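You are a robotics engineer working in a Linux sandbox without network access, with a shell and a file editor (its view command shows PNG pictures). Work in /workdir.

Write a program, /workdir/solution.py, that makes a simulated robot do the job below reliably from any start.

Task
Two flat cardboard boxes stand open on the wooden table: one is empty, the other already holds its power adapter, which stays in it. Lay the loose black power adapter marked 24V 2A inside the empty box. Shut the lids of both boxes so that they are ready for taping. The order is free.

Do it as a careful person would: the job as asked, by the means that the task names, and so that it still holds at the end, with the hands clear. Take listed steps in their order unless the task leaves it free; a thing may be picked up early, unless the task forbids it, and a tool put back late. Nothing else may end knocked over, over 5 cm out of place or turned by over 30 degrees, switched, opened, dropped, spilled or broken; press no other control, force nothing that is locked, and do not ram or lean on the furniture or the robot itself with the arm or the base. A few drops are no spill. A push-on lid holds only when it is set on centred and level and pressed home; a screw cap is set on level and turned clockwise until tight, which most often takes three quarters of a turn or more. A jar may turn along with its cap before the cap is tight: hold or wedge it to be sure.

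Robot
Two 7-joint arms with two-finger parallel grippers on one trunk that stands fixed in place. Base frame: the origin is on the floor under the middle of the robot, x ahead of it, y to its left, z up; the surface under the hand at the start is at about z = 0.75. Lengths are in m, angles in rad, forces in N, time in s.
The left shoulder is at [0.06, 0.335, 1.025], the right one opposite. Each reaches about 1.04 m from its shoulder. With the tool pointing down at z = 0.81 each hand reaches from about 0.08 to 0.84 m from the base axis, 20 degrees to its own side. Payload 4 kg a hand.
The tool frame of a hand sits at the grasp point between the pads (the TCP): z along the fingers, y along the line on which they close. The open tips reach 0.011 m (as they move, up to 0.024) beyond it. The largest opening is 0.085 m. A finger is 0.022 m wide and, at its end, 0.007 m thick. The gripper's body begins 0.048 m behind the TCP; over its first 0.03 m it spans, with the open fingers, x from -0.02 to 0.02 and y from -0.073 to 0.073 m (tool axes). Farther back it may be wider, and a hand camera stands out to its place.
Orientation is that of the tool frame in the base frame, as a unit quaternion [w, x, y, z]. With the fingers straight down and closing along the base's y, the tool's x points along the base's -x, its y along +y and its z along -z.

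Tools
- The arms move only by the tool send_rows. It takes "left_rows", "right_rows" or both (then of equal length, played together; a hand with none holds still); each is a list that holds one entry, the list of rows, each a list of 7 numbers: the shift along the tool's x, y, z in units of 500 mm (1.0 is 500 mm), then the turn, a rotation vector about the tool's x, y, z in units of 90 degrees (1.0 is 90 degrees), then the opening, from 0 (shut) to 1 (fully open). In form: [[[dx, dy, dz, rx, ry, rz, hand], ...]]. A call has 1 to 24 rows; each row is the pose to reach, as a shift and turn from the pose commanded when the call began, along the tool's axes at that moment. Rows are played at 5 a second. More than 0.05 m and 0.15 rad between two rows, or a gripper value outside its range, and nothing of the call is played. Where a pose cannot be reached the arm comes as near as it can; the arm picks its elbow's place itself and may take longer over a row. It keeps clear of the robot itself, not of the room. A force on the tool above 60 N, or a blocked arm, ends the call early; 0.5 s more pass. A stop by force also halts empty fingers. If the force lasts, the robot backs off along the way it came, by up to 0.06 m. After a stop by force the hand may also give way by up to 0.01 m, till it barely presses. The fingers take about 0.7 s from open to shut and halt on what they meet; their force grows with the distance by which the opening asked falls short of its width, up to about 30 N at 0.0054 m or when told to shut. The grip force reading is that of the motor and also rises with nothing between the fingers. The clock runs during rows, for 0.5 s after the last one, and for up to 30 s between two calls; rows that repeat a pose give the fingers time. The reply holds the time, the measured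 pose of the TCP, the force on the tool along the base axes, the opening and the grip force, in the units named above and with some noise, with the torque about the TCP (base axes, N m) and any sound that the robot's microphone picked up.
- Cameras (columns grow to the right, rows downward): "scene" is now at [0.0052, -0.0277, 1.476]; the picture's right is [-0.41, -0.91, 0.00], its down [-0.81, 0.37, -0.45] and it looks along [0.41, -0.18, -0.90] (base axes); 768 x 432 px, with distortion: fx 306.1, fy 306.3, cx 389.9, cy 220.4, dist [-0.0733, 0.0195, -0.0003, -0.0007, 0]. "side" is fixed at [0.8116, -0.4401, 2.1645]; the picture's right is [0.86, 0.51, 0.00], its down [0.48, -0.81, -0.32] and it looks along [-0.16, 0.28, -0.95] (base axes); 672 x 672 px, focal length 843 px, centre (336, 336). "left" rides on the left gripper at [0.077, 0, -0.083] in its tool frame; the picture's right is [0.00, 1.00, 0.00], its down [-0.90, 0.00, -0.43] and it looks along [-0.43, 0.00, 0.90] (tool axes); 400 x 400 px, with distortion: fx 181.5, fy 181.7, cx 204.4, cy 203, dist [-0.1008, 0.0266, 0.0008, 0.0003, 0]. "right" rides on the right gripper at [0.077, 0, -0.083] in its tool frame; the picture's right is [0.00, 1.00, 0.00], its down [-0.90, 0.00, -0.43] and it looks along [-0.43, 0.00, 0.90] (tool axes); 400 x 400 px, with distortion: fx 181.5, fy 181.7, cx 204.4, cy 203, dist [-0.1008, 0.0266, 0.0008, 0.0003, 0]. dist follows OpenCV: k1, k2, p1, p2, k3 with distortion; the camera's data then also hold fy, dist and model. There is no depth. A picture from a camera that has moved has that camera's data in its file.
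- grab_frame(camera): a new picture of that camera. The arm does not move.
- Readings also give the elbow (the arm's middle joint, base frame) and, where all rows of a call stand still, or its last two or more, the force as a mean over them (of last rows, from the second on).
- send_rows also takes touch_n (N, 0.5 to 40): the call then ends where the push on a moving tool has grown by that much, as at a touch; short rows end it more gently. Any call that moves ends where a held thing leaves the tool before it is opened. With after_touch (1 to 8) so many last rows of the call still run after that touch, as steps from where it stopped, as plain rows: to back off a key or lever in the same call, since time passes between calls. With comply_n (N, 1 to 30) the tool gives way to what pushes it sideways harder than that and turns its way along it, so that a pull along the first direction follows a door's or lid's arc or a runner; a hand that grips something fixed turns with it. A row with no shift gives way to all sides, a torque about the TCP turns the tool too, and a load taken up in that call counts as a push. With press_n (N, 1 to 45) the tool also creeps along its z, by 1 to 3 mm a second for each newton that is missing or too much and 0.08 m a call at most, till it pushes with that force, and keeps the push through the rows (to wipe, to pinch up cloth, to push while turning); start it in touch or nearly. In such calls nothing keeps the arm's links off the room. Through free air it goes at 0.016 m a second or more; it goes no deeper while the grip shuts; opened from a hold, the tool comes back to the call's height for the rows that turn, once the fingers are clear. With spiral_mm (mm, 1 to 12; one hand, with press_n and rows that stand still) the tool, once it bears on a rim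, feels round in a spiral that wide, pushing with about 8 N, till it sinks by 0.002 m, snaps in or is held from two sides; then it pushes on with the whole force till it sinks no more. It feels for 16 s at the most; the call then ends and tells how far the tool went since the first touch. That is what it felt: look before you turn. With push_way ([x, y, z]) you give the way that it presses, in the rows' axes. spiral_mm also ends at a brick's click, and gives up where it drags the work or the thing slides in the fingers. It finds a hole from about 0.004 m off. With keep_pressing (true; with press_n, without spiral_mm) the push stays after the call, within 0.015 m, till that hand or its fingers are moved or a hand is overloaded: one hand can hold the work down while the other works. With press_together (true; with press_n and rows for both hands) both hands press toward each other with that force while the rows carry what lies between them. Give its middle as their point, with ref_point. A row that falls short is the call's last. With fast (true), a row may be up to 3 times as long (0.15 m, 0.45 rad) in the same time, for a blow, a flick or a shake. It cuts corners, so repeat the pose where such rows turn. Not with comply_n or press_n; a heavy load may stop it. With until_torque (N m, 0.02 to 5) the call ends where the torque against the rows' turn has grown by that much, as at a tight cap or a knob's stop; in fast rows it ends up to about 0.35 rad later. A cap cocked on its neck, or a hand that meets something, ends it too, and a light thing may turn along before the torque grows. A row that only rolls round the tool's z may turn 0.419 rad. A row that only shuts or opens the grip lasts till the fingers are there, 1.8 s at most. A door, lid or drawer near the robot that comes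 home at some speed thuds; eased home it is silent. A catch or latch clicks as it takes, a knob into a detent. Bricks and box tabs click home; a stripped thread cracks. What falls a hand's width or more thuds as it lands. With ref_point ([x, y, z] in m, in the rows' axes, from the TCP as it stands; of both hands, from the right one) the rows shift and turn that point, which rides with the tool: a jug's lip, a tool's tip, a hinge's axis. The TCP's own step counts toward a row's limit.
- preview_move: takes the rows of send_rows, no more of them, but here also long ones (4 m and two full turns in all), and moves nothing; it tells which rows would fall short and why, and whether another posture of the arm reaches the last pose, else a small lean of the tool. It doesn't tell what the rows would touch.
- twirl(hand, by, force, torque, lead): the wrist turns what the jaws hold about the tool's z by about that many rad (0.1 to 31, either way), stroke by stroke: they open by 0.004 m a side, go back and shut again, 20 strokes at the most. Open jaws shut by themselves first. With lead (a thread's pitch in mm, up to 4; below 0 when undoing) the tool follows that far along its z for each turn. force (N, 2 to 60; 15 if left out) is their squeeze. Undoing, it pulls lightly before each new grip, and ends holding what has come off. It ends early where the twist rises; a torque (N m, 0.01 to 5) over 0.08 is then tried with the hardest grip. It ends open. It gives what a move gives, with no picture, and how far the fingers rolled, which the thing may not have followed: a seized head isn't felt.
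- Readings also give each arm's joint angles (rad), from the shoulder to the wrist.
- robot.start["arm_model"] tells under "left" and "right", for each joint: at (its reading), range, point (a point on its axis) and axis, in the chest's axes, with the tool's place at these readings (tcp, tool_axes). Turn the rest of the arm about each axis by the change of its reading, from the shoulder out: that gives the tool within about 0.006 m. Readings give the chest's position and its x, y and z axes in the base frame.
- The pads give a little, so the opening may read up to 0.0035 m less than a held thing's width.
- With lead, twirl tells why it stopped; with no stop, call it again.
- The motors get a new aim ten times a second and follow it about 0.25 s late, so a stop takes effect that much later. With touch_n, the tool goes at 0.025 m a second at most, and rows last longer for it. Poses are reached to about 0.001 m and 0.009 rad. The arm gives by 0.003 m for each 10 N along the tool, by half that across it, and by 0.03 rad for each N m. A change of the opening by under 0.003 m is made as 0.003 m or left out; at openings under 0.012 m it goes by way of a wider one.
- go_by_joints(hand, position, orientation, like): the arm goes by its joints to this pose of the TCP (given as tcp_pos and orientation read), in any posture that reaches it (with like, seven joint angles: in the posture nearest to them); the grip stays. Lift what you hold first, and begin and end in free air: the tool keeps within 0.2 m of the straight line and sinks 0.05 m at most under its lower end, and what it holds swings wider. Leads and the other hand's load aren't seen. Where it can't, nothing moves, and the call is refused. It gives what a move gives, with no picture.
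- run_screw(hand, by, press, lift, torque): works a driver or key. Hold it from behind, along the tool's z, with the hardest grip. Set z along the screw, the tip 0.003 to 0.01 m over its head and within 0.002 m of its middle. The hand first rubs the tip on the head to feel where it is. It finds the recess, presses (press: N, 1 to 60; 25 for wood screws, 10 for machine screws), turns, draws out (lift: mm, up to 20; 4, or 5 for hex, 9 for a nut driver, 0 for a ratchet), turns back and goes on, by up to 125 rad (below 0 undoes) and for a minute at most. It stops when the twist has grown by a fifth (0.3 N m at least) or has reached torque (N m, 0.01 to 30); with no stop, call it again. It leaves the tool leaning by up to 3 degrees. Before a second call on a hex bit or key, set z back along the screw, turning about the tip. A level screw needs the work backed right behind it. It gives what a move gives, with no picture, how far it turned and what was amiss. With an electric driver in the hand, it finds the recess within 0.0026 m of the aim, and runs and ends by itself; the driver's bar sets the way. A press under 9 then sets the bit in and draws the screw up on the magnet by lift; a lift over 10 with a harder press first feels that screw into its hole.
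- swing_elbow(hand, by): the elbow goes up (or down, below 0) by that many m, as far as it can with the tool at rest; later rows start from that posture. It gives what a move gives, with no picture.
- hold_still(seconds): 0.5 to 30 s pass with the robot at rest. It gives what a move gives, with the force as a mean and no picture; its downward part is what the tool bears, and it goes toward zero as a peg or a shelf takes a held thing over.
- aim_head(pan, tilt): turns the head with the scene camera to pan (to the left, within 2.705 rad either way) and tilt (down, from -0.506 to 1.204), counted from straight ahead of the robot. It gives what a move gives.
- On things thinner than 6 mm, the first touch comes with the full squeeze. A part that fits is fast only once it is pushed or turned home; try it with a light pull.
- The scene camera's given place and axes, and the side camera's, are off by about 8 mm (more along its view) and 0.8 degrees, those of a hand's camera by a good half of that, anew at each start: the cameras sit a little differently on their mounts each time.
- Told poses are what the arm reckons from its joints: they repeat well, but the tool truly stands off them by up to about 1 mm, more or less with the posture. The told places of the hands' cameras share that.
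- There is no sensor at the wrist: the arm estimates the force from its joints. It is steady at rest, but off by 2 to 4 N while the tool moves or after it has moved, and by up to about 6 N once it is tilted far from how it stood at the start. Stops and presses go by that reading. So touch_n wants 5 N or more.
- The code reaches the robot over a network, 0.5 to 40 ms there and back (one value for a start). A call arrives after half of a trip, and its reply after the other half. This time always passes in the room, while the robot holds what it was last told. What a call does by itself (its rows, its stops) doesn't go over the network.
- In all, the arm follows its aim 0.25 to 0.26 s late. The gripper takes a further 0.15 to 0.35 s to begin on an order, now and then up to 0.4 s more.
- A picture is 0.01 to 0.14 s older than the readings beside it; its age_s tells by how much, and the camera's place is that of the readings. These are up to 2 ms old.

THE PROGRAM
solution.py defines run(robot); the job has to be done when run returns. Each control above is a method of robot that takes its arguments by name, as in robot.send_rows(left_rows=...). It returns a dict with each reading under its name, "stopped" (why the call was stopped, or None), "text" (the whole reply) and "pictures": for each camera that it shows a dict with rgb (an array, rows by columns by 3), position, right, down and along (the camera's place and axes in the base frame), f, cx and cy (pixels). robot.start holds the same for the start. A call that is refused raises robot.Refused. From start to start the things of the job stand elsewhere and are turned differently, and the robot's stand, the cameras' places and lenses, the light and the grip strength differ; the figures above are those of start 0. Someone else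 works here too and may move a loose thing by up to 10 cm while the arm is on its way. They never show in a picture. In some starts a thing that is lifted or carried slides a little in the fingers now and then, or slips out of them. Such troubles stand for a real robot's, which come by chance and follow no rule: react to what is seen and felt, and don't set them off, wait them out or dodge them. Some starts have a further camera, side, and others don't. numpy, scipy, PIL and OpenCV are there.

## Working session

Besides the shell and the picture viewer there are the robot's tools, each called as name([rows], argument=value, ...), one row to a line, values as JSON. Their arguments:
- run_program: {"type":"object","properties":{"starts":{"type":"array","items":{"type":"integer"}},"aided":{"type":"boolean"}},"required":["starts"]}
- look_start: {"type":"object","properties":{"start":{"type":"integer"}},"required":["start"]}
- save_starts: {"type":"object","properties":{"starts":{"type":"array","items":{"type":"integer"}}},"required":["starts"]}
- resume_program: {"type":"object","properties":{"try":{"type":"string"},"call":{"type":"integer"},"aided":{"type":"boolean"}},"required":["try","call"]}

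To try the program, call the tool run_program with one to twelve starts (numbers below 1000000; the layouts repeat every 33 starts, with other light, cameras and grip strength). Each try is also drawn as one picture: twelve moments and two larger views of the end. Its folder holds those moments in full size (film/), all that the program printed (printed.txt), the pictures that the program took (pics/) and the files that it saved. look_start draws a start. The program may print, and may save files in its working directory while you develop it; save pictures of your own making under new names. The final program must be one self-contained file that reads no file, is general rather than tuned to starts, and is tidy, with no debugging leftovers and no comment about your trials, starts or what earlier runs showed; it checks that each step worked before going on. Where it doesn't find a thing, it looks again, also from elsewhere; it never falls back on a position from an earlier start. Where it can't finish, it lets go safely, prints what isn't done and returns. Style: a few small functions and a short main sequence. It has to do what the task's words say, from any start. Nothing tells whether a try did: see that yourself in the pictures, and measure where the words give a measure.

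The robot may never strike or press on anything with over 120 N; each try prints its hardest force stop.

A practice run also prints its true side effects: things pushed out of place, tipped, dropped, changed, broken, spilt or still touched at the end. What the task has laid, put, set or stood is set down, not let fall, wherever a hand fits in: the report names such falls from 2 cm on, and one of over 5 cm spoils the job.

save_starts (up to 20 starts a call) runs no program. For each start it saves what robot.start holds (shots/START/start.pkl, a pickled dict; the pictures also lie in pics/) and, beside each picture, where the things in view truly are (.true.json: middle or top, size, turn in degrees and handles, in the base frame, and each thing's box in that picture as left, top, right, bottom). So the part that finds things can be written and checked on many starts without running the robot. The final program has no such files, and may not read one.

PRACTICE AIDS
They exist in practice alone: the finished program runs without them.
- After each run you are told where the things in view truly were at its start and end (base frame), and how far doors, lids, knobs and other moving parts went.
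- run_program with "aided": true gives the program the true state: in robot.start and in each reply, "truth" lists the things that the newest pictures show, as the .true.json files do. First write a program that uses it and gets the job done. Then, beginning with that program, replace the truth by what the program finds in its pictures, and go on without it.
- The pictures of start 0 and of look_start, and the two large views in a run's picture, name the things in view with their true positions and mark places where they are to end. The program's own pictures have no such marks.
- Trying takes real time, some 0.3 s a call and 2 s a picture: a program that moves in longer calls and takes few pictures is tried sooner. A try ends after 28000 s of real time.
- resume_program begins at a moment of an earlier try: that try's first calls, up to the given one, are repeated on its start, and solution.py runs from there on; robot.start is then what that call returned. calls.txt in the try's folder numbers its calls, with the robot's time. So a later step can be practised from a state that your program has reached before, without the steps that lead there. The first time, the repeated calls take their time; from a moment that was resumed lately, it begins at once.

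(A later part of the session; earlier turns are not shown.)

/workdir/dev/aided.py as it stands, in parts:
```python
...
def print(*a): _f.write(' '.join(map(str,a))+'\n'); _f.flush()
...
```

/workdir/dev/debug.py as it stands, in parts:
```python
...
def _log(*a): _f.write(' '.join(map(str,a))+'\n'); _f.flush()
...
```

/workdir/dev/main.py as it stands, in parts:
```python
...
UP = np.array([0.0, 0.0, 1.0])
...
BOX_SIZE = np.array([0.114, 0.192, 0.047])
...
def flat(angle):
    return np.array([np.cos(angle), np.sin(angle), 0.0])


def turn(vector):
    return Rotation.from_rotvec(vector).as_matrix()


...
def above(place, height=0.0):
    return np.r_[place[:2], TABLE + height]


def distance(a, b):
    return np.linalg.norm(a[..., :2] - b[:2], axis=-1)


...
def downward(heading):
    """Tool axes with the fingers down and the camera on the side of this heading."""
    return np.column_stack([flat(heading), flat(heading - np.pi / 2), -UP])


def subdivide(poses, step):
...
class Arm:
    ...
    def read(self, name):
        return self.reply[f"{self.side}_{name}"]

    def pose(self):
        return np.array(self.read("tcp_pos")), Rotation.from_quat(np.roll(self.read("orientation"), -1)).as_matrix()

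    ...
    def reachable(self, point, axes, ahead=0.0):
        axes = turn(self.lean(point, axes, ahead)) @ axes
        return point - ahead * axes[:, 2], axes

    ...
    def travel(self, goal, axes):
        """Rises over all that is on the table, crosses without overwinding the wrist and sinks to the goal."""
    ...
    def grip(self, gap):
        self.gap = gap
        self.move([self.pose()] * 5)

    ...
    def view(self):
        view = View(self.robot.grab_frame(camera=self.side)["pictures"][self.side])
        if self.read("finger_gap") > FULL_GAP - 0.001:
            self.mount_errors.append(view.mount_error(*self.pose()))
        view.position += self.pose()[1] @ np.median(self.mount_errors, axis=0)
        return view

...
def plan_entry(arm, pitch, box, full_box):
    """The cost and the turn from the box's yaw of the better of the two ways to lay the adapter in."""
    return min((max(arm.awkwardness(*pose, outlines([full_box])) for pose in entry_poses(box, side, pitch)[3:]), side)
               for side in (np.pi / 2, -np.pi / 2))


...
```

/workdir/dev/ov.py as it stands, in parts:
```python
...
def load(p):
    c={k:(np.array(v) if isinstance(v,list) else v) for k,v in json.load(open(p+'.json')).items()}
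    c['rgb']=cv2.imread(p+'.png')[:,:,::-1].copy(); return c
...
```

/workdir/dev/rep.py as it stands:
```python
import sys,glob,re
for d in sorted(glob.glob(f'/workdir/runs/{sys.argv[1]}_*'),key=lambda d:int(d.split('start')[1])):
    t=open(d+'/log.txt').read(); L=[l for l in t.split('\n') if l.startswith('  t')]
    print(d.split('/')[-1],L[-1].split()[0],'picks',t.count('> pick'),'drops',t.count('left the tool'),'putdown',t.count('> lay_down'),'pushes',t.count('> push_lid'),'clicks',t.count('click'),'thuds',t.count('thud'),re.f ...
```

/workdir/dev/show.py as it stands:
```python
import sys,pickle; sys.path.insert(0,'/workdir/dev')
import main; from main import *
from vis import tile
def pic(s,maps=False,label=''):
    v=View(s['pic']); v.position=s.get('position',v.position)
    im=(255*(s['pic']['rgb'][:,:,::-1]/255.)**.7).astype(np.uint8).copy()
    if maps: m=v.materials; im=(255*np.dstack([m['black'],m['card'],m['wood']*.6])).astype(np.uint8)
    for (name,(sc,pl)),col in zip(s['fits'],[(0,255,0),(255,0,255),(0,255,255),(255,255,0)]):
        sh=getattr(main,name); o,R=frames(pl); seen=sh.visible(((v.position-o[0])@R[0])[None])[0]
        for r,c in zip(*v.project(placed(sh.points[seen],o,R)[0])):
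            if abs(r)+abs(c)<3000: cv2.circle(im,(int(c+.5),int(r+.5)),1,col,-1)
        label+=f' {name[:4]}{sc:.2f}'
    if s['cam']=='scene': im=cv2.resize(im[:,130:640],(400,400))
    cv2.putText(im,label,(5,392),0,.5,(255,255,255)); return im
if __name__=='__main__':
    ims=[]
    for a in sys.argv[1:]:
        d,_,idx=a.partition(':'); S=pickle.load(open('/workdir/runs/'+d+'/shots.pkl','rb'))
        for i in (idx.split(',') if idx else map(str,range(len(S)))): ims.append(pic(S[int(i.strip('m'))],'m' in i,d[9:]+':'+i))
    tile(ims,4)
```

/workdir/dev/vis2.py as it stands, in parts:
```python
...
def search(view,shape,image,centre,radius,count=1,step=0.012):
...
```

```bash
cd /workdir && python dev/rep.py 024 | cut -c1-80 | grep -v 'picks 1'; cat > dev/marg.py <<'E'
# margins of every recorded fit, judged by the truth
import sys,glob,pickle; sys.path.insert(0,'dev')
from main import *
N='twenty-four volt two amp '; G={}
for run_ in sys.argv[1:]:
  for d in sorted(glob.glob(f'runs/{run_}_*')):
    S=pickle.load(open(d+'/shots.pkl','rb')); last=S[-1]['truth']
    for i,s in enumerate(S):
        T=s['truth']; tag=d.split('start')[1]+':'+str(i)
        for sh,(m,p) in s['fits']:
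            if s['cam']=='scene': continue
            held=s['reply'].get(s['cam']+'_finger_gap',0.085)<0.07; low=s['reply'][s['cam']+'_tcp_pos'][2]<0.83
            if sh=='ADAPTER': C=[('loose',T[N+'power adapter']['centre']),('full',last['twelve volt four amp power adapter']['centre'])]
            else: C=[('empty'+('' if T[N+'adapter box lid']['now']>50 else '_shut'),T[N+'adapter box_top']['top']),('full'+('' if T['gashed adapter box lid']['now']>50 else '_shut'),last['gashed adapter box']['centre'])]
            e,n=min((distance(p,np.array(c)),n) for n,c in C)
            G.setdefault((sh,n if e<0.015 or 'shut' in n else 'wrong','held' if held else 'low' if low else ''),[]).append((round(float(m),2),tag,round(e*1000)))
for k,X in sorted(G.items()):
    X.sort(); print(*k,len(X),'med',X[len(X)//2][0],'lo',*['%s/%s'%x[:2] for x in X[:4]],'hi',*['%s/%s'%x[:2] for x in X[-2:]],'maxerr',max(x[2] for x in X))
E
python dev/marg.py 016 017 024
```

```text
024_start3 t203.5 picks 3 drops 1 putdown 4 pushes 2 clicks 2 thuds 0 ['(right,0
024_start115 t168.9 picks 2 drops 0 putdown 3 pushes 2 clicks 2 thuds 0 ['(left,
024_start139 t256.2 picks 5 drops 3 putdown 6 pushes 2 clicks 2 thuds 3 ['(right
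024_start168 t232.0 picks 4 drops 2 putdown 5 pushes 2 clicks 2 thuds 0 ['(right
024_start208 t162.6 picks 2 drops 0 putdown 3 pushes 2 clicks 2 thuds 0 ['(right
ADAPTER full  28 med 0.75 lo 0.67/51:2 0.7/46:2 0.71/3:3 0.71/43:2 hi 0.78/48:2 0.8/45:2 maxerr 5
ADAPTER loose  124 med 0.82 lo 0.71/43:13 0.72/203:9 0.72/44:9 0.73/168:23 hi 0.88/184:4 0.88/41:4 maxerr 5
ADAPTER loose low 40 med 0.67 lo 0.08/168:8 0.49/39:11 0.54/42:6 0.55/43:10 hi 0.79/115:10 0.8/168:16 maxerr 12
ADAPTER wrong low 1 med 0.13 lo 0.13/115:6 hi 0.13/115:6 maxerr 47
BOX_BODY empty_shut  28 med 0.74 lo 0.67/203:11 0.68/43:15 0.69/141:11 0.7/239:11 hi 0.78/51:11 0.8/250:11 maxerr 4
BOX_BODY full_shut  28 med 0.61 lo 0.54/101:13 0.54/41:17 0.57/141:13 0.57/3:21 hi 0.66/250:13 0.67/239:13 maxerr 4
OPEN_BOX empty  106 med 0.54 lo 0.44/43:12 0.44/43:14 0.44/49:1 0.44/49:12 hi 0.63/40:13 0.63/40:15 maxerr 4
OPEN_BOX empty held 28 med 0.38 lo 0.27/139:24 0.33/101:7 0.33/203:7 0.33/3:15 hi 0.43/239:7 0.43/44:7 maxerr 5
OPEN_BOX empty_shut  21 med 0.05 lo -0.08/49:20 -0.04/48:11 -0.0/39:16 0.01/203:11 hi 0.08/101:11 0.08/40:16 maxerr 23
OPEN_BOX full  56 med 0.5 lo 0.43/49:2 0.44/49:21 0.45/42:2 0.45/44:2 hi 0.55/46:12 0.56/168:26 maxerr 7
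OPEN_BOX full_shut  28 med 0.16 lo 0.09/41:17 0.12/101:13 0.12/44:13 0.13/115:17 hi 0.21/46:13 0.23/51:13 maxerr 123
OPEN_BOX wrong  1 med 0.22 lo 0.22/3:1 hi 0.22/3:1 maxerr 58
```

```bash
cd /workdir && for s in 3 139 168; do echo == $s; grep -B1 -A0 'left the tool' runs/024_start$s/log.txt | grep '^  t' | sed -E 's/q7.*gap/gap/; s/box \[.*lids//; s/STOP stopped//' | cut -c1-125; done; head -14 runs/024_start3/log.txt | grep fit | cut -c1-130;  grep -A8 'fit 8 ' runs/024_start168/log.txt | sed -E 's/q7.*gap/gap/; s/box \[.*lids//; s/STOP stopped//' | cut -c1-125 | head -7; python dev/show.py 024_start3:1,1m 024_start168:8,8m
```

```text
== 3
  t87.2 l [ 0.626 -0.104  0.783] gap 0.0522  | ad [0.627, -0.104, 0.765] 43.0 0  95.0 95.0  
  t89.1 l [ 0.625 -0.105  0.888] gap 0.0019  | ad [0.631, -0.107, 0.765] 48.0 0  95.0 95.0   in row 6 (left hand): the held t
== 139
  t50.3 r [ 0.677 -0.121  0.784] gap 0.052  | ad [0.681, -0.117, 0.766] 49.0 0  95.0 95.0  
  t52.8 r [ 0.676 -0.12   0.97 ] gap 0.0104  | ad [0.68, -0.118, 0.765] 50.0 0  95.0 95.0 thud  in row 10 (right hand): the h
  t111.1 r [ 0.67  -0.214  0.785] gap 0.052  | ad [0.673, -0.212, 0.766] 47.0 0  95.0 95.0  
  t113.7 r [ 0.672 -0.214  0.98 ] gap 0.022  | ad [0.672, -0.215, 0.765] 47.0 0  95.0 95.0 thud  in row 10 (right hand): the 
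  t147.7 r [ 0.595 -0.052  0.998] gap 0.0  | ad [0.613, -0.092, 0.765] 50.0 0  95.0 95.0 thud  in row 7 (right hand): the hel
== 168
  t83.3 r [ 0.632 -0.182  0.785] gap 0.052  | ad [0.634, -0.18, 0.765] 43.0 0  95.0 95.0  
  t85.1 r [ 0.632 -0.182  0.908] gap 0.0  | ad [0.635, -0.184, 0.765] 44.0 0  95.0 95.0   in row 7 (right hand): the held thi
  t114.7 r [ 0.632 -0.186  0.785] gap 0.052  | ad [0.634, -0.183, 0.766] 44.0 0  95.0 95.0  
  t116.1 r [ 0.63  -0.186  0.868] gap 0.0031  | ad [0.633, -0.186, 0.765] 40.0 0  95.0 95.0   in row 5 (right hand): the held
   fit 0 OPEN_BOX ((0.464,[0.771 0.188 3.253]),(0.459,[0.636 0.17  0.137]))
   fit 1 OPEN_BOX ((0.220,[0.895 0.185 3.179]),(0.128,[0.899 0.159 3.209]))
   fit 2 OPEN_BOX ((0.604,[0.623 0.16  0.133]),(0.360,[0.625 0.147 0.13 ]))
   fit 2 ADAPTER ()
   fit 3 OPEN_BOX ((0.512,[0.937 0.146 4.679]),(0.325,[0.937 0.145 1.537]))
   fit 3 ADAPTER ((0.705,[0.939 0.143 3.16 ]),(0.705,[0.939 0.143 0.018]))
   fit 8 ADAPTER ((0.083,[ 0.643 -0.173  3.813]),(0.083,[ 0.643 -0.173  0.672]))
< pick False
> lay_down right (([ 0.681 -0.132  0.882],<arr>),([ 0.681 -0.132  0.782],<arr>))
< lay_down None
> inspect_box . [0.623 0.161 0.125]
  t58.0 r [ 0.339 -0.386  1.144] gap 0.0853  | ad [0.635, -0.181, 0.765] 42.0 0  95.0 95.0  
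  t61.1 l [0.594 0.17  1.02 ] gap 0.0853  | ad [0.635, -0.181, 0.765] 42.0 0  95.0 95.0  
```

View /tmp/a.png

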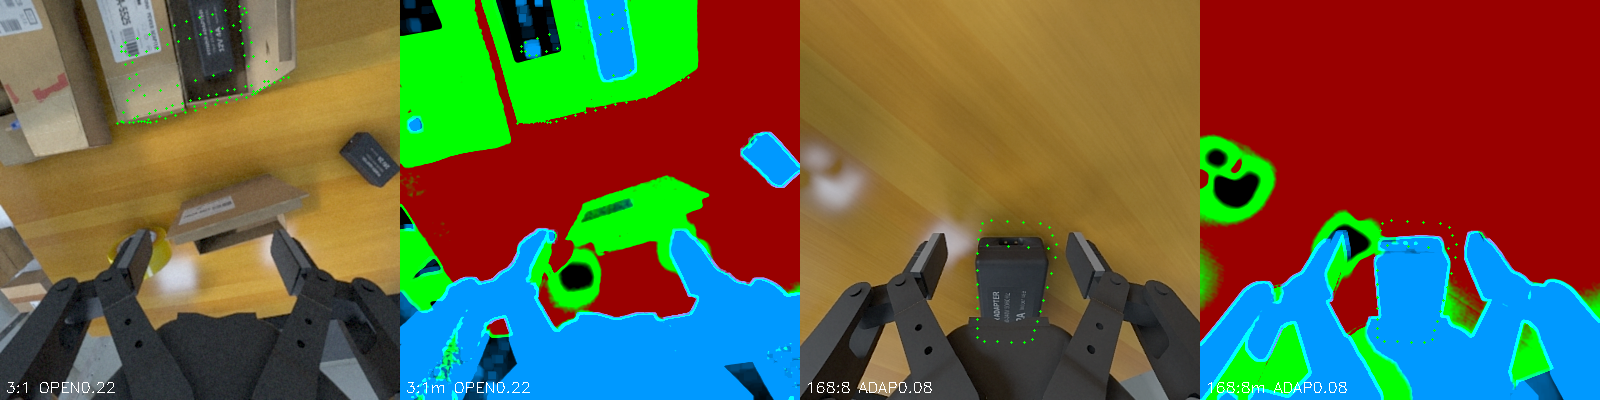

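```bash
cd /workdir && cat > dev/slips.py <<'E'
import glob,re,numpy as np
for f in sorted(glob.glob('runs/*/log.txt')+glob.glob('runs/00[0-8]*/printed.txt')):
    L=open(f).read().split('\n'); rest=None
    for l in L:
        m=re.search(r'ad \[(.*?)\] (\S+) (\S+) box \[(.*?)\]',l)
        if not m: continue
        a=np.array(eval(m[1])); b=np.array(eval(m[4]))[:2]
        if 'left the tool' in l: print(f.split('/')[1],'lateral %.2f'%np.linalg.norm(a[:2]-rest[:2]),'to box %.2f'%np.linalg.norm(a[:2]-b),'z',a[2],'tilt',m[3])
        if a[2]<0.77: rest=a
E
python dev/slips.py
```

```text
005_start8 lateral 0.00 to box 0.28 z 0.765 tilt 0
006_start8 lateral 0.01 to box 0.27 z 0.765 tilt 0
006_start8 lateral 0.00 to box 0.27 z 0.765 tilt 0
007_start8 lateral 0.01 to box 0.29 z 0.765 tilt 0
007_start8 lateral 0.00 to box 0.29 z 0.765 tilt 0
007_start8 lateral 0.03 to box 0.27 z 0.765 tilt 0
008_start6 lateral 0.03 to box 0.23 z 0.765 tilt 0
008_start6 lateral 0.04 to box 0.19 z 0.765 tilt 0
008_start6 lateral 0.00 to box 0.19 z 0.765 tilt 0
008_start9 lateral 0.15 to box 0.33 z 0.765 tilt 0
008_start9 lateral 0.06 to box 0.27 z 0.765 tilt 0
008_start9 lateral 0.00 to box 0.27 z 0.765 tilt 0
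008_start9 lateral 0.01 to box 0.27 z 0.765 tilt 0
009_start9 lateral 0.00 to box 0.40 z 0.765 tilt 0
009_start9 lateral 0.00 to box 0.40 z 0.765 tilt 0
017_start49 lateral 0.12 to box 0.19 z 0.765 tilt 0
024_start139 lateral 0.00 to box 0.27 z 0.765 tilt 0
024_start139 lateral 0.00 to box 0.37 z 0.765 tilt 0
024_start139 lateral 0.14 to box 0.24 z 0.765 tilt 0
024_start168 lateral 0.00 to box 0.35 z 0.765 tilt 0
024_start168 lateral 0.00 to box 0.35 z 0.765 tilt 0
024_start3 lateral 0.01 to box 0.27 z 0.765 tilt 0
```

```bash
cd /workdir && cat > dev/h3.py <<'E'

# harness: let the adapter fall once on its way to the box, near the box
_lib=lay_in_box; _once=[]
def lay_in_box(arm,box,full,pitch):
    if _once: return _lib(arm,box,full,pitch)
    _once.append(1); rng=np.random.default_rng(int(abs(box[0])*1e7))
    side=plan_entry(arm,pitch,box,full)[1]; h=box[2]+side
    g,R=arm.reachable(above(box,0.05)-0.08*flat(box[2])-0.07*flat(h),downward(h),0.22)
    way=subdivide([arm.pose(),(g,R)],0.005); want=rng.uniform(-0.03,0.03)
    def gap(p): return (abs(((p-above(box))@turn(box[2]*UP))[:2])-BOX_SIZE[:2]/2).max()
    P=next((w for w in way if gap(w[0])<want),min(way,key=lambda w:gap(w[0])))
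    arm.travel(*P); arm.grip(0.06); arm.view(); arm.grip(0)
    _log('#### dropped',round(gap(P[0]),3),((P[0]-above(box))@turn(box[2]*UP)).round(3))
E
cat dev/main.py dev/debug.py dev/h3.py > solution.py
```

```text
(no output)
```

run_program(starts=[5,38,71,10,76,13,46,16,82,39,40,47], aided=true)

```text
start 5: the program ran to its end; ended at 216 s after 110 calls; force stops 0; side effects: spare adapter was dropped, not set down; picture: runs/025_start5/film.png
truly, at the start (base frame, m): twenty-four volt two amp power adapter middle [0.455, -0.204, 0.765], turned -151.0 degrees; twenty-four volt two amp adapter box top [0.49, -0.007, 0.753], turned 164.0 degrees; twenty-four volt two amp adapter box lid middle [0.432, 0.01, 0.857], turned to 95.0 degrees (shut 0.0, open 170.0); gashed adapter box lid middle [0.883, 0.035, 0.857], turned to 95.0 degrees (shut 0.0, open 170.0); packing tape roll middle [0.549, 0.311, 0.81], turned -89.0 degrees; twenty-four volt two amp adapter box middle [0.49, -0.007, 0.774], turned 164.0 degrees
truly, at the end (base frame, m): twenty-four volt two amp power adapter middle [0.588, -0.162, 0.776], turned -108.0 degrees; twenty-four volt two amp adapter box top [0.49, -0.007, 0.753], turned 164.0 degrees; twenty-four volt two amp adapter box lid middle [0.432, 0.01, 0.857], turned to 95.0 degrees (shut 0.0, open 170.0); gashed adapter box lid middle [0.886, 0.099, 0.798], turned to -0.0 degrees (shut 0.0, open 170.0); free end of the full spare tape roll middle [0.374, 0.74, 0.984], turned to 0.0 degrees (shut -10.0, open 178.0); packing tape roll middle [0.549, 0.311, 0.81], turned -89.0 degrees; full spare tape roll middle [0.36, 0.8, 0.984], turned -90.0 degrees
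truly, parts that move: twenty-four volt two amp adapter box lid turns from 0 (shut) to 170 (open) degrees: 95 at the start, 95 to 95 on the way, 95 at the end; gashed adapter box lid turns from 0 (shut) to 170 (open) degrees: 95 at the start, -0 to 95 on the way, -0 at the end; free end of the full spare tape roll turns from -10 (shut) to 178 (open) degrees: 0 at the start, 0 to 0 on the way, 0 at the end; flat adapter box lid turns from 0 (shut) to 170 (open) degrees: -0 at the start, -0 to -0 on the way, -0 at the end; long box lid turns from 0 (shut) to 170 (open) degrees: -0 at the start, -0 to -0 on the way, -0 at the end; small flat box lid turns from 0 (shut) to 170 (open) degrees: -0 at the start, -0 to -0 on the way, -0 at the end; small carton back long flap turns from 0 (shut) to 170 (open) degrees: 0 at the start, 0 to 0 on the way, 0 at the end; small carton front long flap turns from 0 (shut) to 170 (open) degrees: -0 at the start, -0 to -0 on the way, -0 at the end
Not done: packing and shutting the empty box (the loose adapter was not found).

start 38: the program ran to its end; ended at 164 s after 69 calls; force stops 0; side effects: none; picture: runs/025_start38/film.png
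truly, at the start (base frame, m): twenty-four volt two amp power adapter middle [0.455, -0.204, 0.765], turned -151.0 degrees; twenty-four volt two amp adapter box top [0.49, -0.007, 0.753], turned 164.0 degrees; twenty-four volt two amp adapter box lid middle [0.432, 0.01, 0.857], turned to 95.0 degrees (shut 0.0, open 170.0); gashed adapter box lid middle [0.883, 0.035, 0.857], turned to 95.0 degrees (shut 0.0, open 170.0); packing tape roll middle [0.55, 0.311, 0.81], turned -89.0 degrees; twenty-four volt two amp adapter box middle [0.49, -0.007, 0.774], turned 164.0 degrees
truly, at the end (base frame, m): twenty-four volt two amp power adapter middle [0.493, -0.009, 0.768], turned -106.0 degrees; twenty-four volt two amp adapter box top [0.49, -0.007, 0.753], turned 164.0 degrees; twenty-four volt two amp adapter box lid middle [0.494, -0.008, 0.798], turned to -0.0 degrees (shut 0.0, open 170.0); gashed adapter box lid middle [0.886, 0.099, 0.798], turned to -0.0 degrees (shut 0.0, open 170.0); free end of the full spare tape roll middle [0.374, 0.739, 0.984], turned to 0.0 degrees (shut -10.0, open 178.0); packing tape roll middle [0.55, 0.311, 0.81], turned -89.0 degrees; full spare tape roll middle [0.36, 0.8, 0.984], turned -90.0 degrees
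truly, parts that move: twenty-four volt two amp adapter box lid turns from 0 (shut) to 170 (open) degrees: 95 at the start, -0 to 95 on the way, -0 at the end; gashed adapter box lid turns from 0 (shut) to 170 (open) degrees: 95 at the start, -0 to 95 on the way, -0 at the end; free end of the full spare tape roll turns from -10 (shut) to 178 (open) degrees: 0 at the start, 0 to 0 on the way, 0 at the end; flat adapter box lid turns from 0 (shut) to 170 (open) degrees: -0 at the start, -0 to -0 on the way, -0 at the end; long box lid turns from 0 (shut) to 170 (open) degrees: -0 at the start, -0 to -0 on the way, -0 at the end; small carton back long flap turns from 0 (shut) to 170 (open) degrees: 0 at the start, 0 to 0 on the way, 0 at the end; small flat box lid turns from 0 (shut) to 170 (open) degrees: -0 at the start, -0 to -0 on the way, -0 at the end; small carton front long flap turns from 0 (shut) to 170 (open) degrees: -0 at the start, -0 to -0 on the way, -0 at the end

start 71: the program ran to its end; ended at 163 s after 69 calls; force stops 0; side effects: none; picture: runs/025_start71/film.png
truly, at the start (base frame, m): twenty-four volt two amp power adapter middle [0.455, -0.204, 0.765], turned -151.0 degrees; twenty-four volt two amp adapter box top [0.49, -0.007, 0.753], turned 164.0 degrees; twenty-four volt two amp adapter box lid middle [0.432, 0.01, 0.857], turned to 95.0 degrees (shut 0.0, open 170.0); gashed adapter box lid middle [0.883, 0.035, 0.857], turned to 95.0 degrees (shut 0.0, open 170.0); twenty-four volt two amp adapter box middle [0.49, -0.007, 0.774], turned 164.0 degrees; packing tape roll middle [0.55, 0.311, 0.81], turned -89.0 degrees
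truly, at the end (base frame, m): twenty-four volt two amp power adapter middle [0.492, -0.008, 0.768], turned -106.0 degrees; twenty-four volt two amp adapter box top [0.49, -0.007, 0.753], turned 164.0 degrees; twenty-four volt two amp adapter box lid middle [0.494, -0.008, 0.798], turned to -0.0 degrees (shut 0.0, open 170.0); gashed adapter box lid middle [0.886, 0.099, 0.798], turned to -0.0 degrees (shut 0.0, open 170.0); packing tape roll middle [0.55, 0.311, 0.81], turned -89.0 degrees
truly, parts that move: twenty-four volt two amp adapter box lid turns from 0 (shut) to 170 (open) degrees: 95 at the start, -0 to 95 on the way, -0 at the end; gashed adapter box lid turns from 0 (shut) to 170 (open) degrees: 95 at the start, -0 to 95 on the way, -0 at the end; flat adapter box lid turns from 0 (shut) to 170 (open) degrees: -0 at the start, -0 to -0 on the way, -0 at the end; long box lid turns from 0 (shut) to 170 (open) degrees: -0 at the start, -0 to -0 on the way, -0 at the end; small carton back long flap turns from 0 (shut) to 170 (open) degrees: 0 at the start, 0 to 0 on the way, 0 at the end; small flat box lid turns from 0 (shut) to 170 (open) degrees: -0 at the start, -0 to -0 on the way, -0 at the end; small carton front long flap turns from 0 (shut) to 170 (open) degrees: -0 at the start, -0 to -0 on the way, -0 at the end

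start 10: the program ran to its end; ended at 175 s after 71 calls; force stops 0; side effects: none; picture: runs/025_start10/film.png
truly, at the start (base frame, m): twenty-four volt two amp power adapter middle [0.658, -0.211, 0.765], turned 144.0 degrees; twenty-four volt two amp adapter box top [0.661, 0.017, 0.753], turned 82.0 degrees; twenty-four volt two amp adapter box lid middle [0.67, 0.077, 0.857], turned to 95.0 degrees (shut 0.0, open 170.0); gashed adapter box lid middle [0.883, 0.035, 0.857], turned to 95.0 degrees (shut 0.0, open 170.0); packing tape roll middle [0.55, 0.311, 0.81], turned -89.0 degrees; twenty-four volt two amp adapter box middle [0.661, 0.017, 0.774], turned 82.0 degrees
truly, at the end (base frame, m): twenty-four volt two amp power adapter middle [0.66, 0.015, 0.768], turned 171.0 degrees; twenty-four volt two amp adapter box top [0.662, 0.016, 0.753], turned 82.0 degrees; twenty-four volt two amp adapter box lid middle [0.661, 0.013, 0.798], turned to -0.0 degrees (shut 0.0, open 170.0); gashed adapter box lid middle [0.886, 0.099, 0.798], turned to -0.0 degrees (shut 0.0, open 170.0); free end of the full spare tape roll middle [0.374, 0.739, 0.984], turned to 0.0 degrees (shut -10.0, open 178.0); packing tape roll middle [0.55, 0.311, 0.81], turned -89.0 degrees; full spare tape roll middle [0.36, 0.8, 0.984], turned -90.0 degrees
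truly, parts that move: twenty-four volt two amp adapter box lid turns from 0 (shut) to 170 (open) degrees: 95 at the start, -0 to 95 on the way, -0 at the end; gashed adapter box lid turns from 0 (shut) to 170 (open) degrees: 95 at the start, -0 to 95 on the way, -0 at the end; free end of the full spare tape roll turns from -10 (shut) to 178 (open) degrees: 0 at the start, 0 to 0 on the way, 0 at the end; flat adapter box lid turns from 0 (shut) to 170 (open) degrees: -0 at the start, -0 to -0 on the way, -0 at the end; long box lid turns from 0 (shut) to 170 (open) degrees: -0 at the start, -0 to -0 on the way, -0 at the end; small carton back long flap turns from 0 (shut) to 170 (open) degrees: 0 at the start, 0 to 0 on the way, 0 at the end; small flat box lid turns from 0 (shut) to 170 (open) degrees: -0 at the start, -0 to -0 on the way, -0 at the end; small carton front long flap turns from 0 (shut) to 170 (open) degrees: -0 at the start, -0 to -0 on the way, -0 at the end

start 76: the program ran to its end; ended at 231 s after 108 calls; force stops 0; side effects: spare adapter was dropped, not set down; picture: runs/025_start76/film.png
truly, at the start (base frame, m): twenty-four volt two amp power adapter middle [0.658, -0.211, 0.765], turned 144.0 degrees; twenty-four volt two amp adapter box top [0.661, 0.017, 0.753], turned 82.0 degrees; twenty-four volt two amp adapter box lid middle [0.67, 0.077, 0.857], turned to 95.0 degrees (shut 0.0, open 170.0); gashed adapter box lid middle [0.883, 0.035, 0.857], turned to 95.0 degrees (shut 0.0, open 170.0); packing tape roll middle [0.55, 0.311, 0.81], turned -89.0 degrees
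truly, at the end (base frame, m): twenty-four volt two amp power adapter middle [0.552, -0.102, 0.776], turned 145.0 degrees; twenty-four volt two amp adapter box top [0.661, 0.018, 0.753], turned 82.0 degrees; twenty-four volt two amp adapter box lid middle [0.67, 0.077, 0.857], turned to 94.9 degrees (shut 0.0, open 170.0); gashed adapter box lid middle [0.886, 0.099, 0.798], turned to -0.0 degrees (shut 0.0, open 170.0); free end of the full spare tape roll middle [0.374, 0.739, 0.984], turned to 0.0 degrees (shut -10.0, open 178.0); packing tape roll middle [0.55, 0.311, 0.81], turned -89.0 degrees; full spare tape roll middle [0.36, 0.8, 0.984], turned -90.0 degrees
truly, parts that move: twenty-four volt two amp adapter box lid turns from 0 (shut) to 170 (open) degrees: 95 at the start, 94.9 to 95 on the way, 94.9 at the end; gashed adapter box lid turns from 0 (shut) to 170 (open) degrees: 95 at the start, -0 to 95 on the way, -0 at the end; free end of the full spare tape roll turns from -10 (shut) to 178 (open) degrees: 0 at the start, 0 to 0 on the way, 0 at the end; flat adapter box lid turns from 0 (shut) to 170 (open) degrees: -0 at the start, -0 to -0 on the way, -0 at the end; long box lid turns from 0 (shut) to 170 (open) degrees: -0 at the start, -0 to -0 on the way, -0 at the end; small carton left end flap turns from 0 (shut) to 170 (open) degrees: 0 at the start, 0 to 0 on the way, 0 at the end; small carton back long flap turns from 0 (shut) to 170 (open) degrees: 0 at the start, 0 to 0 on the way, 0 at the end; small flat box lid turns from 0 (shut) to 170 (open) degrees: -0 at the start, -0 to -0 on the way, -0 at the end
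Not done: packing and shutting the empty box (the loose adapter was not found).

start 13: the program ran to its end; ended at 167 s after 69 calls; force stops 0; side effects: none; picture: runs/025_start13/film.png
truly, at the start (base frame, m): twenty-four volt two amp power adapter middle [0.604, -0.198, 0.765], turned -60.0 degrees; twenty-four volt two amp adapter box top [0.55, 0.013, 0.753], turned 70.0 degrees; twenty-four volt two amp adapter box lid middle [0.571, 0.069, 0.857], turned to 95.0 degrees (shut 0.0, open 170.0); gashed adapter box lid middle [0.933, 0.085, 0.857], turned to 95.0 degrees (shut 0.0, open 170.0); packing tape roll middle [0.599, 0.361, 0.81], turned -89.0 degrees; twenty-four volt two amp adapter box middle [0.55, 0.013, 0.774], turned 70.0 degrees
truly, at the end (base frame, m): twenty-four volt two amp power adapter middle [0.555, 0.02, 0.768], turned -22.0 degrees; twenty-four volt two amp adapter box top [0.555, 0.022, 0.753], turned 68.0 degrees; twenty-four volt two amp adapter box lid middle [0.554, 0.019, 0.798], turned to -0.0 degrees (shut 0.0, open 170.0); gashed adapter box lid middle [0.936, 0.149, 0.798], turned to -0.0 degrees (shut 0.0, open 170.0); packing tape roll middle [0.599, 0.361, 0.81], turned -89.0 degrees; free end of the full spare tape roll middle [0.424, 0.79, 0.984], turned to 0.0 degrees (shut -10.0, open 178.0)
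truly, parts that move: twenty-four volt two amp adapter box lid turns from 0 (shut) to 170 (open) degrees: 95 at the start, -0 to 95 on the way, -0 at the end; gashed adapter box lid turns from 0 (shut) to 170 (open) degrees: 95 at the start, -0 to 95 on the way, -0 at the end; free end of the full spare tape roll turns from -10 (shut) to 178 (open) degrees: 0 at the start, 0 to 0 on the way, 0 at the end; flat adapter box lid turns from 0 (shut) to 170 (open) degrees: -0 at the start, -0 to -0 on the way, -0 at the end; long box lid turns from 0 (shut) to 170 (open) degrees: -0 at the start, -0 to -0 on the way, -0 at the end; small flat box lid turns from 0 (shut) to 170 (open) degrees: -0 at the start, -0 to -0 on the way, -0 at the end; small carton back long flap turns from 0 (shut) to 170 (open) degrees: 0 at the start, 0 to 0 on the way, 0 at the end; small carton front long flap turns from 0 (shut) to 170 (open) degrees: -0 at the start, -0 to -0 on the way, -0 at the end

start 46: the program ran to its end; ended at 243 s after 102 calls; force stops 0; side effects: none; picture: runs/025_start46/film.png
truly, at the start (base frame, m): twenty-four volt two amp power adapter middle [0.604, -0.198, 0.765], turned -60.0 degrees; twenty-four volt two amp adapter box top [0.55, 0.013, 0.753], turned 70.0 degrees; twenty-four volt two amp adapter box lid middle [0.571, 0.069, 0.857], turned to 95.0 degrees (shut 0.0, open 170.0); gashed adapter box lid middle [0.933, 0.085, 0.857], turned to 95.0 degrees (shut 0.0, open 170.0); twenty-four volt two amp adapter box middle [0.55, 0.013, 0.774], turned 70.0 degrees; packing tape roll middle [0.6, 0.361, 0.81], turned -89.0 degrees
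truly, at the end (base frame, m): twenty-four volt two amp power adapter middle [0.55, 0.011, 0.768], turned -21.0 degrees; twenty-four volt two amp adapter box top [0.551, 0.014, 0.753], turned 70.0 degrees; twenty-four volt two amp adapter box lid middle [0.549, 0.01, 0.798], turned to -0.0 degrees (shut 0.0, open 170.0); gashed adapter box lid middle [0.936, 0.149, 0.798], turned to -0.0 degrees (shut 0.0, open 170.0); packing tape roll middle [0.6, 0.361, 0.81], turned -89.0 degrees; free end of the full spare tape roll middle [0.424, 0.789, 0.984], turned to 0.0 degrees (shut -10.0, open 178.0)
truly, parts that move: twenty-four volt two amp adapter box lid turns from 0 (shut) to 170 (open) degrees: 95 at the start, -0 to 95 on the way, -0 at the end; gashed adapter box lid turns from 0 (shut) to 170 (open) degrees: 95 at the start, -0 to 95 on the way, -0 at the end; free end of the full spare tape roll turns from -10 (shut) to 178 (open) degrees: 0 at the start, 0 to 0 on the way, 0 at the end; flat adapter box lid turns from 0 (shut) to 170 (open) degrees: -0 at the start, -0 to -0 on the way, -0 at the end; long box lid turns from 0 (shut) to 170 (open) degrees: -0 at the start, -0 to -0 on the way, -0 at the end; small flat box lid turns from 0 (shut) to 170 (open) degrees: -0 at the start, -0 to -0 on the way, -0 at the end; small carton back long flap turns from 0 (shut) to 170 (open) degrees: 0 at the start, 0 to 0 on the way, 0 at the end; small carton front long flap turns from 0 (shut) to 170 (open) degrees: -0 at the start, -0 to -0 on the way, -0 at the end

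start 16: the program ran to its end; ended at 318 s after 128 calls; force stops 0; side effects: spare adapter was dropped, not set down; picture: runs/025_start16/film.png
truly, at the start (base frame, m): twenty-four volt two amp power adapter middle [0.58, -0.071, 0.765], turned 78.0 degrees; twenty-four volt two amp adapter box top [0.737, 0.051, 0.753], turned -97.0 degrees; twenty-four volt two amp adapter box lid middle [0.729, -0.009, 0.857], turned to 95.0 degrees (shut 0.0, open 170.0); gashed adapter box lid middle [0.883, 0.135, 0.857], turned to 95.0 degrees (shut 0.0, open 170.0); packing tape roll middle [0.55, 0.411, 0.81], turned -89.0 degrees
truly, at the end (base frame, m): twenty-four volt two amp power adapter middle [0.739, 0.053, 0.768], turned -8.0 degrees; twenty-four volt two amp adapter box top [0.738, 0.049, 0.753], turned -97.0 degrees; twenty-four volt two amp adapter box lid middle [0.739, 0.053, 0.798], turned to -0.0 degrees (shut 0.0, open 170.0); gashed adapter box lid middle [0.886, 0.199, 0.798], turned to -0.0 degrees (shut 0.0, open 170.0); packing tape roll middle [0.55, 0.411, 0.81], turned -89.0 degrees
truly, parts that move: twenty-four volt two amp adapter box lid turns from 0 (shut) to 170 (open) degrees: 95 at the start, -0 to 95 on the way, -0 at the end; gashed adapter box lid turns from 0 (shut) to 170 (open) degrees: 95 at the start, -0 to 95 on the way, -0 at the end; flat adapter box lid turns from 0 (shut) to 170 (open) degrees: -0 at the start, -0 to -0 on the way, -0 at the end; long box lid turns from 0 (shut) to 170 (open) degrees: -0 at the start, -0 to -0 on the way, -0 at the end; small carton back long flap turns from 0 (shut) to 170 (open) degrees: 0 at the start, 0 to 0 on the way, 0 at the end; small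 flat box lid turns from 0 (shut) to 170 (open) degrees: -0 at the start, -0 to -0 on the way, -0 at the end; small carton front long flap turns from 0 (shut) to 170 (open) degrees: -0 at the start, -0 to -0 on the way, -0 at the end

start 82: the program ran to its end; ended at 166 s after 69 calls; force stops 0; side effects: none; picture: runs/025_start82/film.png
truly, at the start (base frame, m): twenty-four volt two amp power adapter middle [0.58, -0.071, 0.765], turned 78.0 degrees; twenty-four volt two amp adapter box top [0.737, 0.051, 0.753], turned -97.0 degrees; twenty-four volt two amp adapter box lid middle [0.729, -0.009, 0.857], turned to 95.0 degrees (shut 0.0, open 170.0); gashed adapter box lid middle [0.883, 0.135, 0.857], turned to 95.0 degrees (shut 0.0, open 170.0); packing tape roll middle [0.55, 0.411, 0.81], turned -89.0 degrees
truly, at the end (base frame, m): twenty-four volt two amp power adapter middle [0.781, 0.044, 0.768], turned -7.0 degrees; twenty-four volt two amp adapter box top [0.785, 0.041, 0.753], turned -98.0 degrees; twenty-four volt two amp adapter box lid middle [0.786, 0.044, 0.798], turned to -0.0 degrees (shut 0.0, open 170.0); gashed adapter box lid middle [0.886, 0.199, 0.798], turned to -0.0 degrees (shut 0.0, open 170.0); packing tape roll middle [0.55, 0.411, 0.81], turned -89.0 degrees
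truly, parts that move: twenty-four volt two amp adapter box lid turns from 0 (shut) to 170 (open) degrees: 95 at the start, -0 to 95 on the way, -0 at the end; gashed adapter box lid turns from 0 (shut) to 170 (open) degrees: 95 at the start, -0 to 95 on the way, -0 at the end; flat adapter box lid turns from 0 (shut) to 170 (open) degrees: -0 at the start, -0 to -0 on the way, -0 at the end; long box lid turns from 0 (shut) to 170 (open) degrees: -0 at the start, -0 to -0 on the way, -0 at the end; small carton back long flap turns from 0 (shut) to 170 (open) degrees: 0 at the start, 0 to 0 on the way, 0 at the end; small flat box lid turns from 0 (shut) to 170 (open) degrees: -0 at the start, -0 to -0 on the way, -0 at the end; small carton front long flap turns from 0 (shut) to 170 (open) degrees: -0 at the start, -0 to -0 on the way, -0 at the end

start 39: the program ran to its end; ended at 171 s after 70 calls; force stops 0; side effects: none; picture: runs/025_start39/film.png
truly, at the start (base frame, m): twenty-four volt two amp power adapter middle [0.467, -0.205, 0.765], turned 129.0 degrees; twenty-four volt two amp adapter box top [0.624, -0.004, 0.753], turned 158.0 degrees; twenty-four volt two amp adapter box lid middle [0.568, 0.018, 0.857], turned to 95.0 degrees (shut 0.0, open 170.0); gashed adapter box lid middle [0.883, 0.035, 0.857], turned to 95.0 degrees (shut 0.0, open 170.0); packing tape roll middle [0.55, 0.311, 0.81], turned -89.0 degrees; twenty-four volt two amp adapter box middle [0.624, -0.004, 0.774], turned 158.0 degrees
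truly, at the end (base frame, m): twenty-four volt two amp power adapter middle [0.626, -0.006, 0.768], turned -113.0 degrees; twenty-four volt two amp adapter box top [0.625, -0.004, 0.753], turned 158.0 degrees; twenty-four volt two amp adapter box lid middle [0.628, -0.005, 0.798], turned to -0.0 degrees (shut 0.0, open 170.0); gashed adapter box lid middle [0.886, 0.099, 0.798], turned to -0.0 degrees (shut 0.0, open 170.0); free end of the full spare tape roll middle [0.374, 0.739, 0.984], turned to 0.0 degrees (shut -10.0, open 178.0); packing tape roll middle [0.55, 0.311, 0.81], turned -89.0 degrees; full spare tape roll middle [0.36, 0.8, 0.984], turned -90.0 degrees
truly, parts that move: twenty-four volt two amp adapter box lid turns from 0 (shut) to 170 (open) degrees: 95 at the start, -0 to 95 on the way, -0 at the end; gashed adapter box lid turns from 0 (shut) to 170 (open) degrees: 95 at the start, -0 to 95 on the way, -0 at the end; free end of the full spare tape roll turns from -10 (shut) to 178 (open) degrees: 0 at the start, 0 to 0 on the way, 0 at the end; flat adapter box lid turns from 0 (shut) to 170 (open) degrees: -0 at the start, -0 to -0 on the way, -0 at the end; long box lid turns from 0 (shut) to 170 (open) degrees: -0 at the start, -0 to -0 on the way, -0 at the end; small carton back long flap turns from 0 (shut) to 170 (open) degrees: 0 at the start, 0 to 0 on the way, 0 at the end; small flat box lid turns from 0 (shut) to 170 (open) degrees: -0 at the start, -0 to -0 on the way, -0 at the end; small carton front long flap turns from 0 (shut) to 170 (open) degrees: -0 at the start, -0 to -0 on the way, -0 at the end

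start 40: the program ran to its end; ended at 175 s after 71 calls; force stops 0; side effects: none; picture: runs/025_start40/film.png
truly, at the start (base frame, m): twenty-four volt two amp power adapter middle [0.681, -0.117, 0.765], turned 49.0 degrees; twenty-four volt two amp adapter box top [0.617, 0.147, 0.753], turned -29.0 degrees; twenty-four volt two amp adapter box lid middle [0.67, 0.118, 0.857], turned to 95.0 degrees (shut 0.0, open 170.0); gashed adapter box lid middle [0.883, 0.135, 0.857], turned to 95.0 degrees (shut 0.0, open 170.0); packing tape roll middle [0.55, 0.411, 0.81], turned -89.0 degrees; twenty-four volt two amp adapter box middle [0.617, 0.147, 0.774], turned -29.0 degrees
truly, at the end (base frame, m): twenty-four volt two amp power adapter middle [0.619, 0.162, 0.768], turned 62.0 degrees; twenty-four volt two amp adapter box top [0.622, 0.157, 0.753], turned -30.0 degrees; twenty-four volt two amp adapter box lid middle [0.619, 0.159, 0.798], turned to -0.0 degrees (shut 0.0, open 170.0); gashed adapter box lid middle [0.886, 0.199, 0.798], turned to -0.0 degrees (shut 0.0, open 170.0); packing tape roll middle [0.55, 0.411, 0.81], turned -89.0 degrees
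truly, parts that move: twenty-four volt two amp adapter box lid turns from 0 (shut) to 170 (open) degrees: 95 at the start, -0 to 95 on the way, -0 at the end; gashed adapter box lid turns from 0 (shut) to 170 (open) degrees: 95 at the start, -0 to 95 on the way, -0 at the end; flat adapter box lid turns from 0 (shut) to 170 (open) degrees: -0 at the start, -0 to -0 on the way, -0 at the end; long box lid turns from 0 (shut) to 170 (open) degrees: -0 at the start, -0 to -0 on the way, -0 at the end; small carton left end flap turns from 0 (shut) to 170 (open) degrees: 0 at the start, 0 to 0 on the way, 0 at the end; small carton back long flap turns from 0 (shut) to 170 (open) degrees: 0 at the start, 0 to 0 on the way, 0 at the end; small flat box lid turns from 0 (shut) to 170 (open) degrees: -0 at the start, -0 to -0 on the way, -0 at the end; small carton front long flap turns from 0 (shut) to 170 (open) degrees: -0 at the start, -0 to -0 on the way, -0 at the end

start 47: the program ran to its end; ended at 202 s after 85 calls; force stops 0; side effects: none; picture: runs/025_start47/film.png
truly, at the start (base frame, m): twenty-four volt two amp power adapter middle [0.755, 0.004, 0.765], turned 129.0 degrees; twenty-four volt two amp adapter box top [0.555, 0.246, 0.753], turned 96.0 degrees; twenty-four volt two amp adapter box lid middle [0.549, 0.306, 0.857], turned to 95.0 degrees (shut 0.0, open 170.0); gashed adapter box lid middle [0.883, 0.135, 0.857], turned to 95.0 degrees (shut 0.0, open 170.0); packing tape roll middle [0.55, 0.411, 0.81], turned -89.0 degrees; twenty-four volt two amp adapter box middle [0.555, 0.246, 0.774], turned 96.0 degrees
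truly, at the end (base frame, m): twenty-four volt two amp power adapter middle [0.554, 0.247, 0.768], turned -176.0 degrees; twenty-four volt two amp adapter box top [0.555, 0.249, 0.753], turned 94.0 degrees; twenty-four volt two amp adapter box lid middle [0.556, 0.245, 0.798], turned to -0.0 degrees (shut 0.0, open 170.0); gashed adapter box lid middle [0.886, 0.199, 0.798], turned to -0.0 degrees (shut 0.0, open 170.0); packing tape roll middle [0.55, 0.411, 0.81], turned -89.0 degrees
truly, parts that move: twenty-four volt two amp adapter box lid turns from 0 (shut) to 170 (open) degrees: 95 at the start, -0 to 95 on the way, -0 at the end; gashed adapter box lid turns from 0 (shut) to 170 (open) degrees: 95 at the start, -0 to 95 on the way, -0 at the end; flat adapter box lid turns from 0 (shut) to 170 (open) degrees: -0 at the start, -0 to -0 on the way, -0 at the end; long box lid turns from 0 (shut) to 170 (open) degrees: -0 at the start, -0 to -0 on the way, -0 at the end; small carton back long flap turns from 0 (shut) to 170 (open) degrees: 0 at the start, 0 to 0 on the way, 0 at the end; small flat box lid turns from 0 (shut) to 170 (open) degrees: -0 at the start, -0 to -0 on the way, -0 at the end; small carton front long flap turns from 0 (shut) to 170 (open) degrees: -0 at the start, -0 to -0 on the way, -0 at the end
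```

```bash
cd /workdir && cp dev/main.py solution.py; for d in runs/025_*; do echo -n "${d#runs/} "; grep -B1 '####' $d/log.txt | sed -E 's/.*\|//' | tr '\n' ' '; echo; done
```

```text
025_start10  ad [0.574, -0.137, 0.765] 163.0 180 box [0.661, 0.017] 82.0 lids 95.0 95.0   #### dropped 0.023 [-0.08  0.07  0.27] 
025_start13  ad [0.439, -0.108, 0.765] -28.0 180 box [0.555, 0.022] 68.0 lids 94.1 95.0   #### dropped 0.023 [-0.08  0.07  0.27] 
025_start16  ad [0.545, 0.187, 0.765] -40.0 180 box [0.738, 0.049] -97.0 lids 94.9 95.0   #### dropped -0.006 [-0.051 -0.088  0.264] 
025_start38  ad [0.613, -0.172, 0.765] -86.0 180 box [0.49, -0.007] 164.0 lids 95.0 95.0   #### dropped 0.008 [-0.064  0.104  0.26 ] 
025_start39  ad [0.561, -0.154, 0.765] -179.0 0 box [0.624, -0.004] 158.0 lids 95.0 95.0   #### dropped 0.001 [-0.056  0.097  0.264] 
025_start40  ad [0.561, 0.029, 0.791] 60.0 27 box [0.622, 0.155] -30.0 lids 95.0 95.0   #### dropped 0.022 [ 0.011 -0.118  0.256] 
025_start46  ad [0.436, -0.092, 0.765] -19.0 180 box [0.55, 0.014] 70.0 lids 94.9 95.0   #### dropped 0.023 [-0.08  0.07  0.27] 
025_start47  ad [0.506, 0.092, 0.765] -168.0 180 box [0.555, 0.249] 94.0 lids 94.7 95.0   #### dropped 0.023 [-0.08  0.07  0.27] 
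025_start5  ad [0.588, -0.162, 0.776] -108.0 90 box [0.49, -0.007] 164.0 lids 95.0 95.0   #### dropped 0.016 [-0.073  0.11   0.253] 
025_start71  ad [0.613, -0.154, 0.765] -118.0 180 box [0.49, -0.007] 164.0 lids 95.0 95.0   #### dropped 0.009 [-0.064  0.105  0.259] 
025_start76  ad [0.552, -0.102, 0.776] 145.0 90 box [0.661, 0.018] 82.0 lids 94.9 95.0   #### dropped 0.023 [-0.08  0.07  0.27] 
025_start82  ad [0.64, 0.038, 0.79] -7.0 27 box [0.784, 0.04] -97.0 lids 95.0 95.0   #### dropped 0.001 [ 0.013 -0.097  0.254] 
```

```bash
cd /workdir && sed -n '/####/,/> shut/p' runs/025_start16/log.txt | grep -E '####|< choose|< pick|drag|STOP|thud|< find_ad|free_pl|> lay_in' | sed -E 's/q7.*gap/gap/; s/box \[.*lids//; s/STOP stopped//' | cut -c1-140; sed -n '/> lay_in_box/,/> shut/p' runs/025_start16/log.txt | head -0;  grep -B2 -A1 -E 'gap 0.05[6-9]' runs/025_start16/log.txt | sed -E 's/q7.*gap/gap/; s/box \[.*lids//; s/STOP stopped//' | cut -c1-120 | tail -5; for s in 40 82; do sed -n '/####/,/> shut/p' runs/025_start$s/log.txt | grep ADAPTER | cut -c1-58; done
```

```text
#### dropped -0.006 [-0.051 -0.088  0.264]
< find_adapter [0.545 0.19  2.447]
< choose_hold (left,0.175,True,True)
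< pick True
> lay_in_box left [0.739 0.05  4.583] [0.886 0.197 4.664] 0.175
< find_adapter [0.739 0.053 3.008]
  t252.0 l [0.738 0.064 0.844] gap 0.0521 8 | ad [0.74, 0.059, 0.823] -7.0 168  94.9 95.0  
  t255.1 l [0.738 0.055 0.793] gap 0.0521 8 | ad [0.739, 0.052, 0.771] -8.0 174  94.9 95.0  
  t257.3 l [0.737 0.055 0.793] gap 0.0584  | ad [0.739, 0.053, 0.768] -8.0 180  94.9 95.0  
  t261.8 l [0.736 0.064 0.953] gap 0.0584  | ad [0.739, 0.053, 0.768] -8.0 180  94.9 95.0  
< lay_down None
   fit 9 ADAPTER ((0.778,[0.559 0.034 1.104]),(0.778,[0.55
   fit 10 ADAPTER ((0.570,[0.558 0.03  4.215]),(0.570,[0.5
   fit 11 ADAPTER ((0.265,[0.56  0.028 1.025]),(0.265,[0.5
   fit 14 ADAPTER ((0.762,[0.619 0.164 1.084]),(0.762,[0.6
   fit 9 ADAPTER ((0.799,[0.637 0.04  2.993]),(0.799,[0.63
   fit 10 ADAPTER ((0.681,[0.643 0.04  3.05 ]),(0.681,[0.6
   fit 11 ADAPTER ((0.477,[0.648 0.042 3.142]),(0.477,[0.6
   fit 14 ADAPTER ((0.727,[0.777 0.047 6.157]),(0.727,[0.7
```

```bash
cd /workdir && grep -E '####|^< (choose|pick|find_ad|free|drag)|STOP|thud' runs/025_start16/log.txt | sed -E 's/q7.*gap/gap/; s/box \[.*lids//; s/STOP stopped//' | cut -c1-135 | head -24
```

```text
< find_adapter [ 0.58  -0.072  4.526]
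< choose_hold (left,0.349,True,True)
  t57.8 l [ 0.579 -0.076  0.89 ] gap 0.0  | ad [0.588, -0.078, 0.765] 73.0 0  95.0 95.0   in row 6 (left hand): the held thing left the
< pick True
< find_adapter [ 0.588 -0.078  4.412]
< choose_hold (left,0.349,True,True)
  t91.9 l [ 0.587 -0.081  0.883] gap 0.0149  | ad [0.591, -0.078, 0.765] 73.0 0  95.0 95.0   in row 6 (left hand): the held thing left 
< pick True
< find_adapter [ 0.591 -0.079  1.297]
< choose_hold (right,0.524,True,True)
  t116.8 r [ 0.588 -0.084  0.796] gap 0.0851 8 | ad [0.537, -0.05, 0.765] 73.0 0  95.0 95.0   in row 19 (right hand): the force on the 
< pick False
< find_adapter [ 0.537 -0.051  1.278]
< choose_hold (left,0.349,True,True)
  t157.5 l [ 0.537 -0.047  0.878] gap 0.0314  | ad [0.536, -0.047, 0.765] 77.0 0  95.0 95.0   in row 5 (left hand): the held thing left
< pick True
< find_adapter [ 0.535 -0.047  1.343]
< choose_hold (left,0.349,True,True)
  t183.9 l [ 0.538 -0.043  0.976] gap 0.0  | ad [0.531, -0.044, 0.765] 78.0 0  95.0 95.0 thud  in row 10 (left hand): the held thing le
< pick True
< find_adapter [ 0.532 -0.043  4.508]
< choose_hold (left,0.349,True,True)
< pick True
  t215.2 l [0.657 0.114 1.014] gap 0.0604  | ad [0.545, 0.187, 0.765] -40.0 180  94.9 95.0 thud 
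```

```bash
cd /workdir && cat dev/main.py dev/debug.py > solution.py
```

```text
(no output)
```

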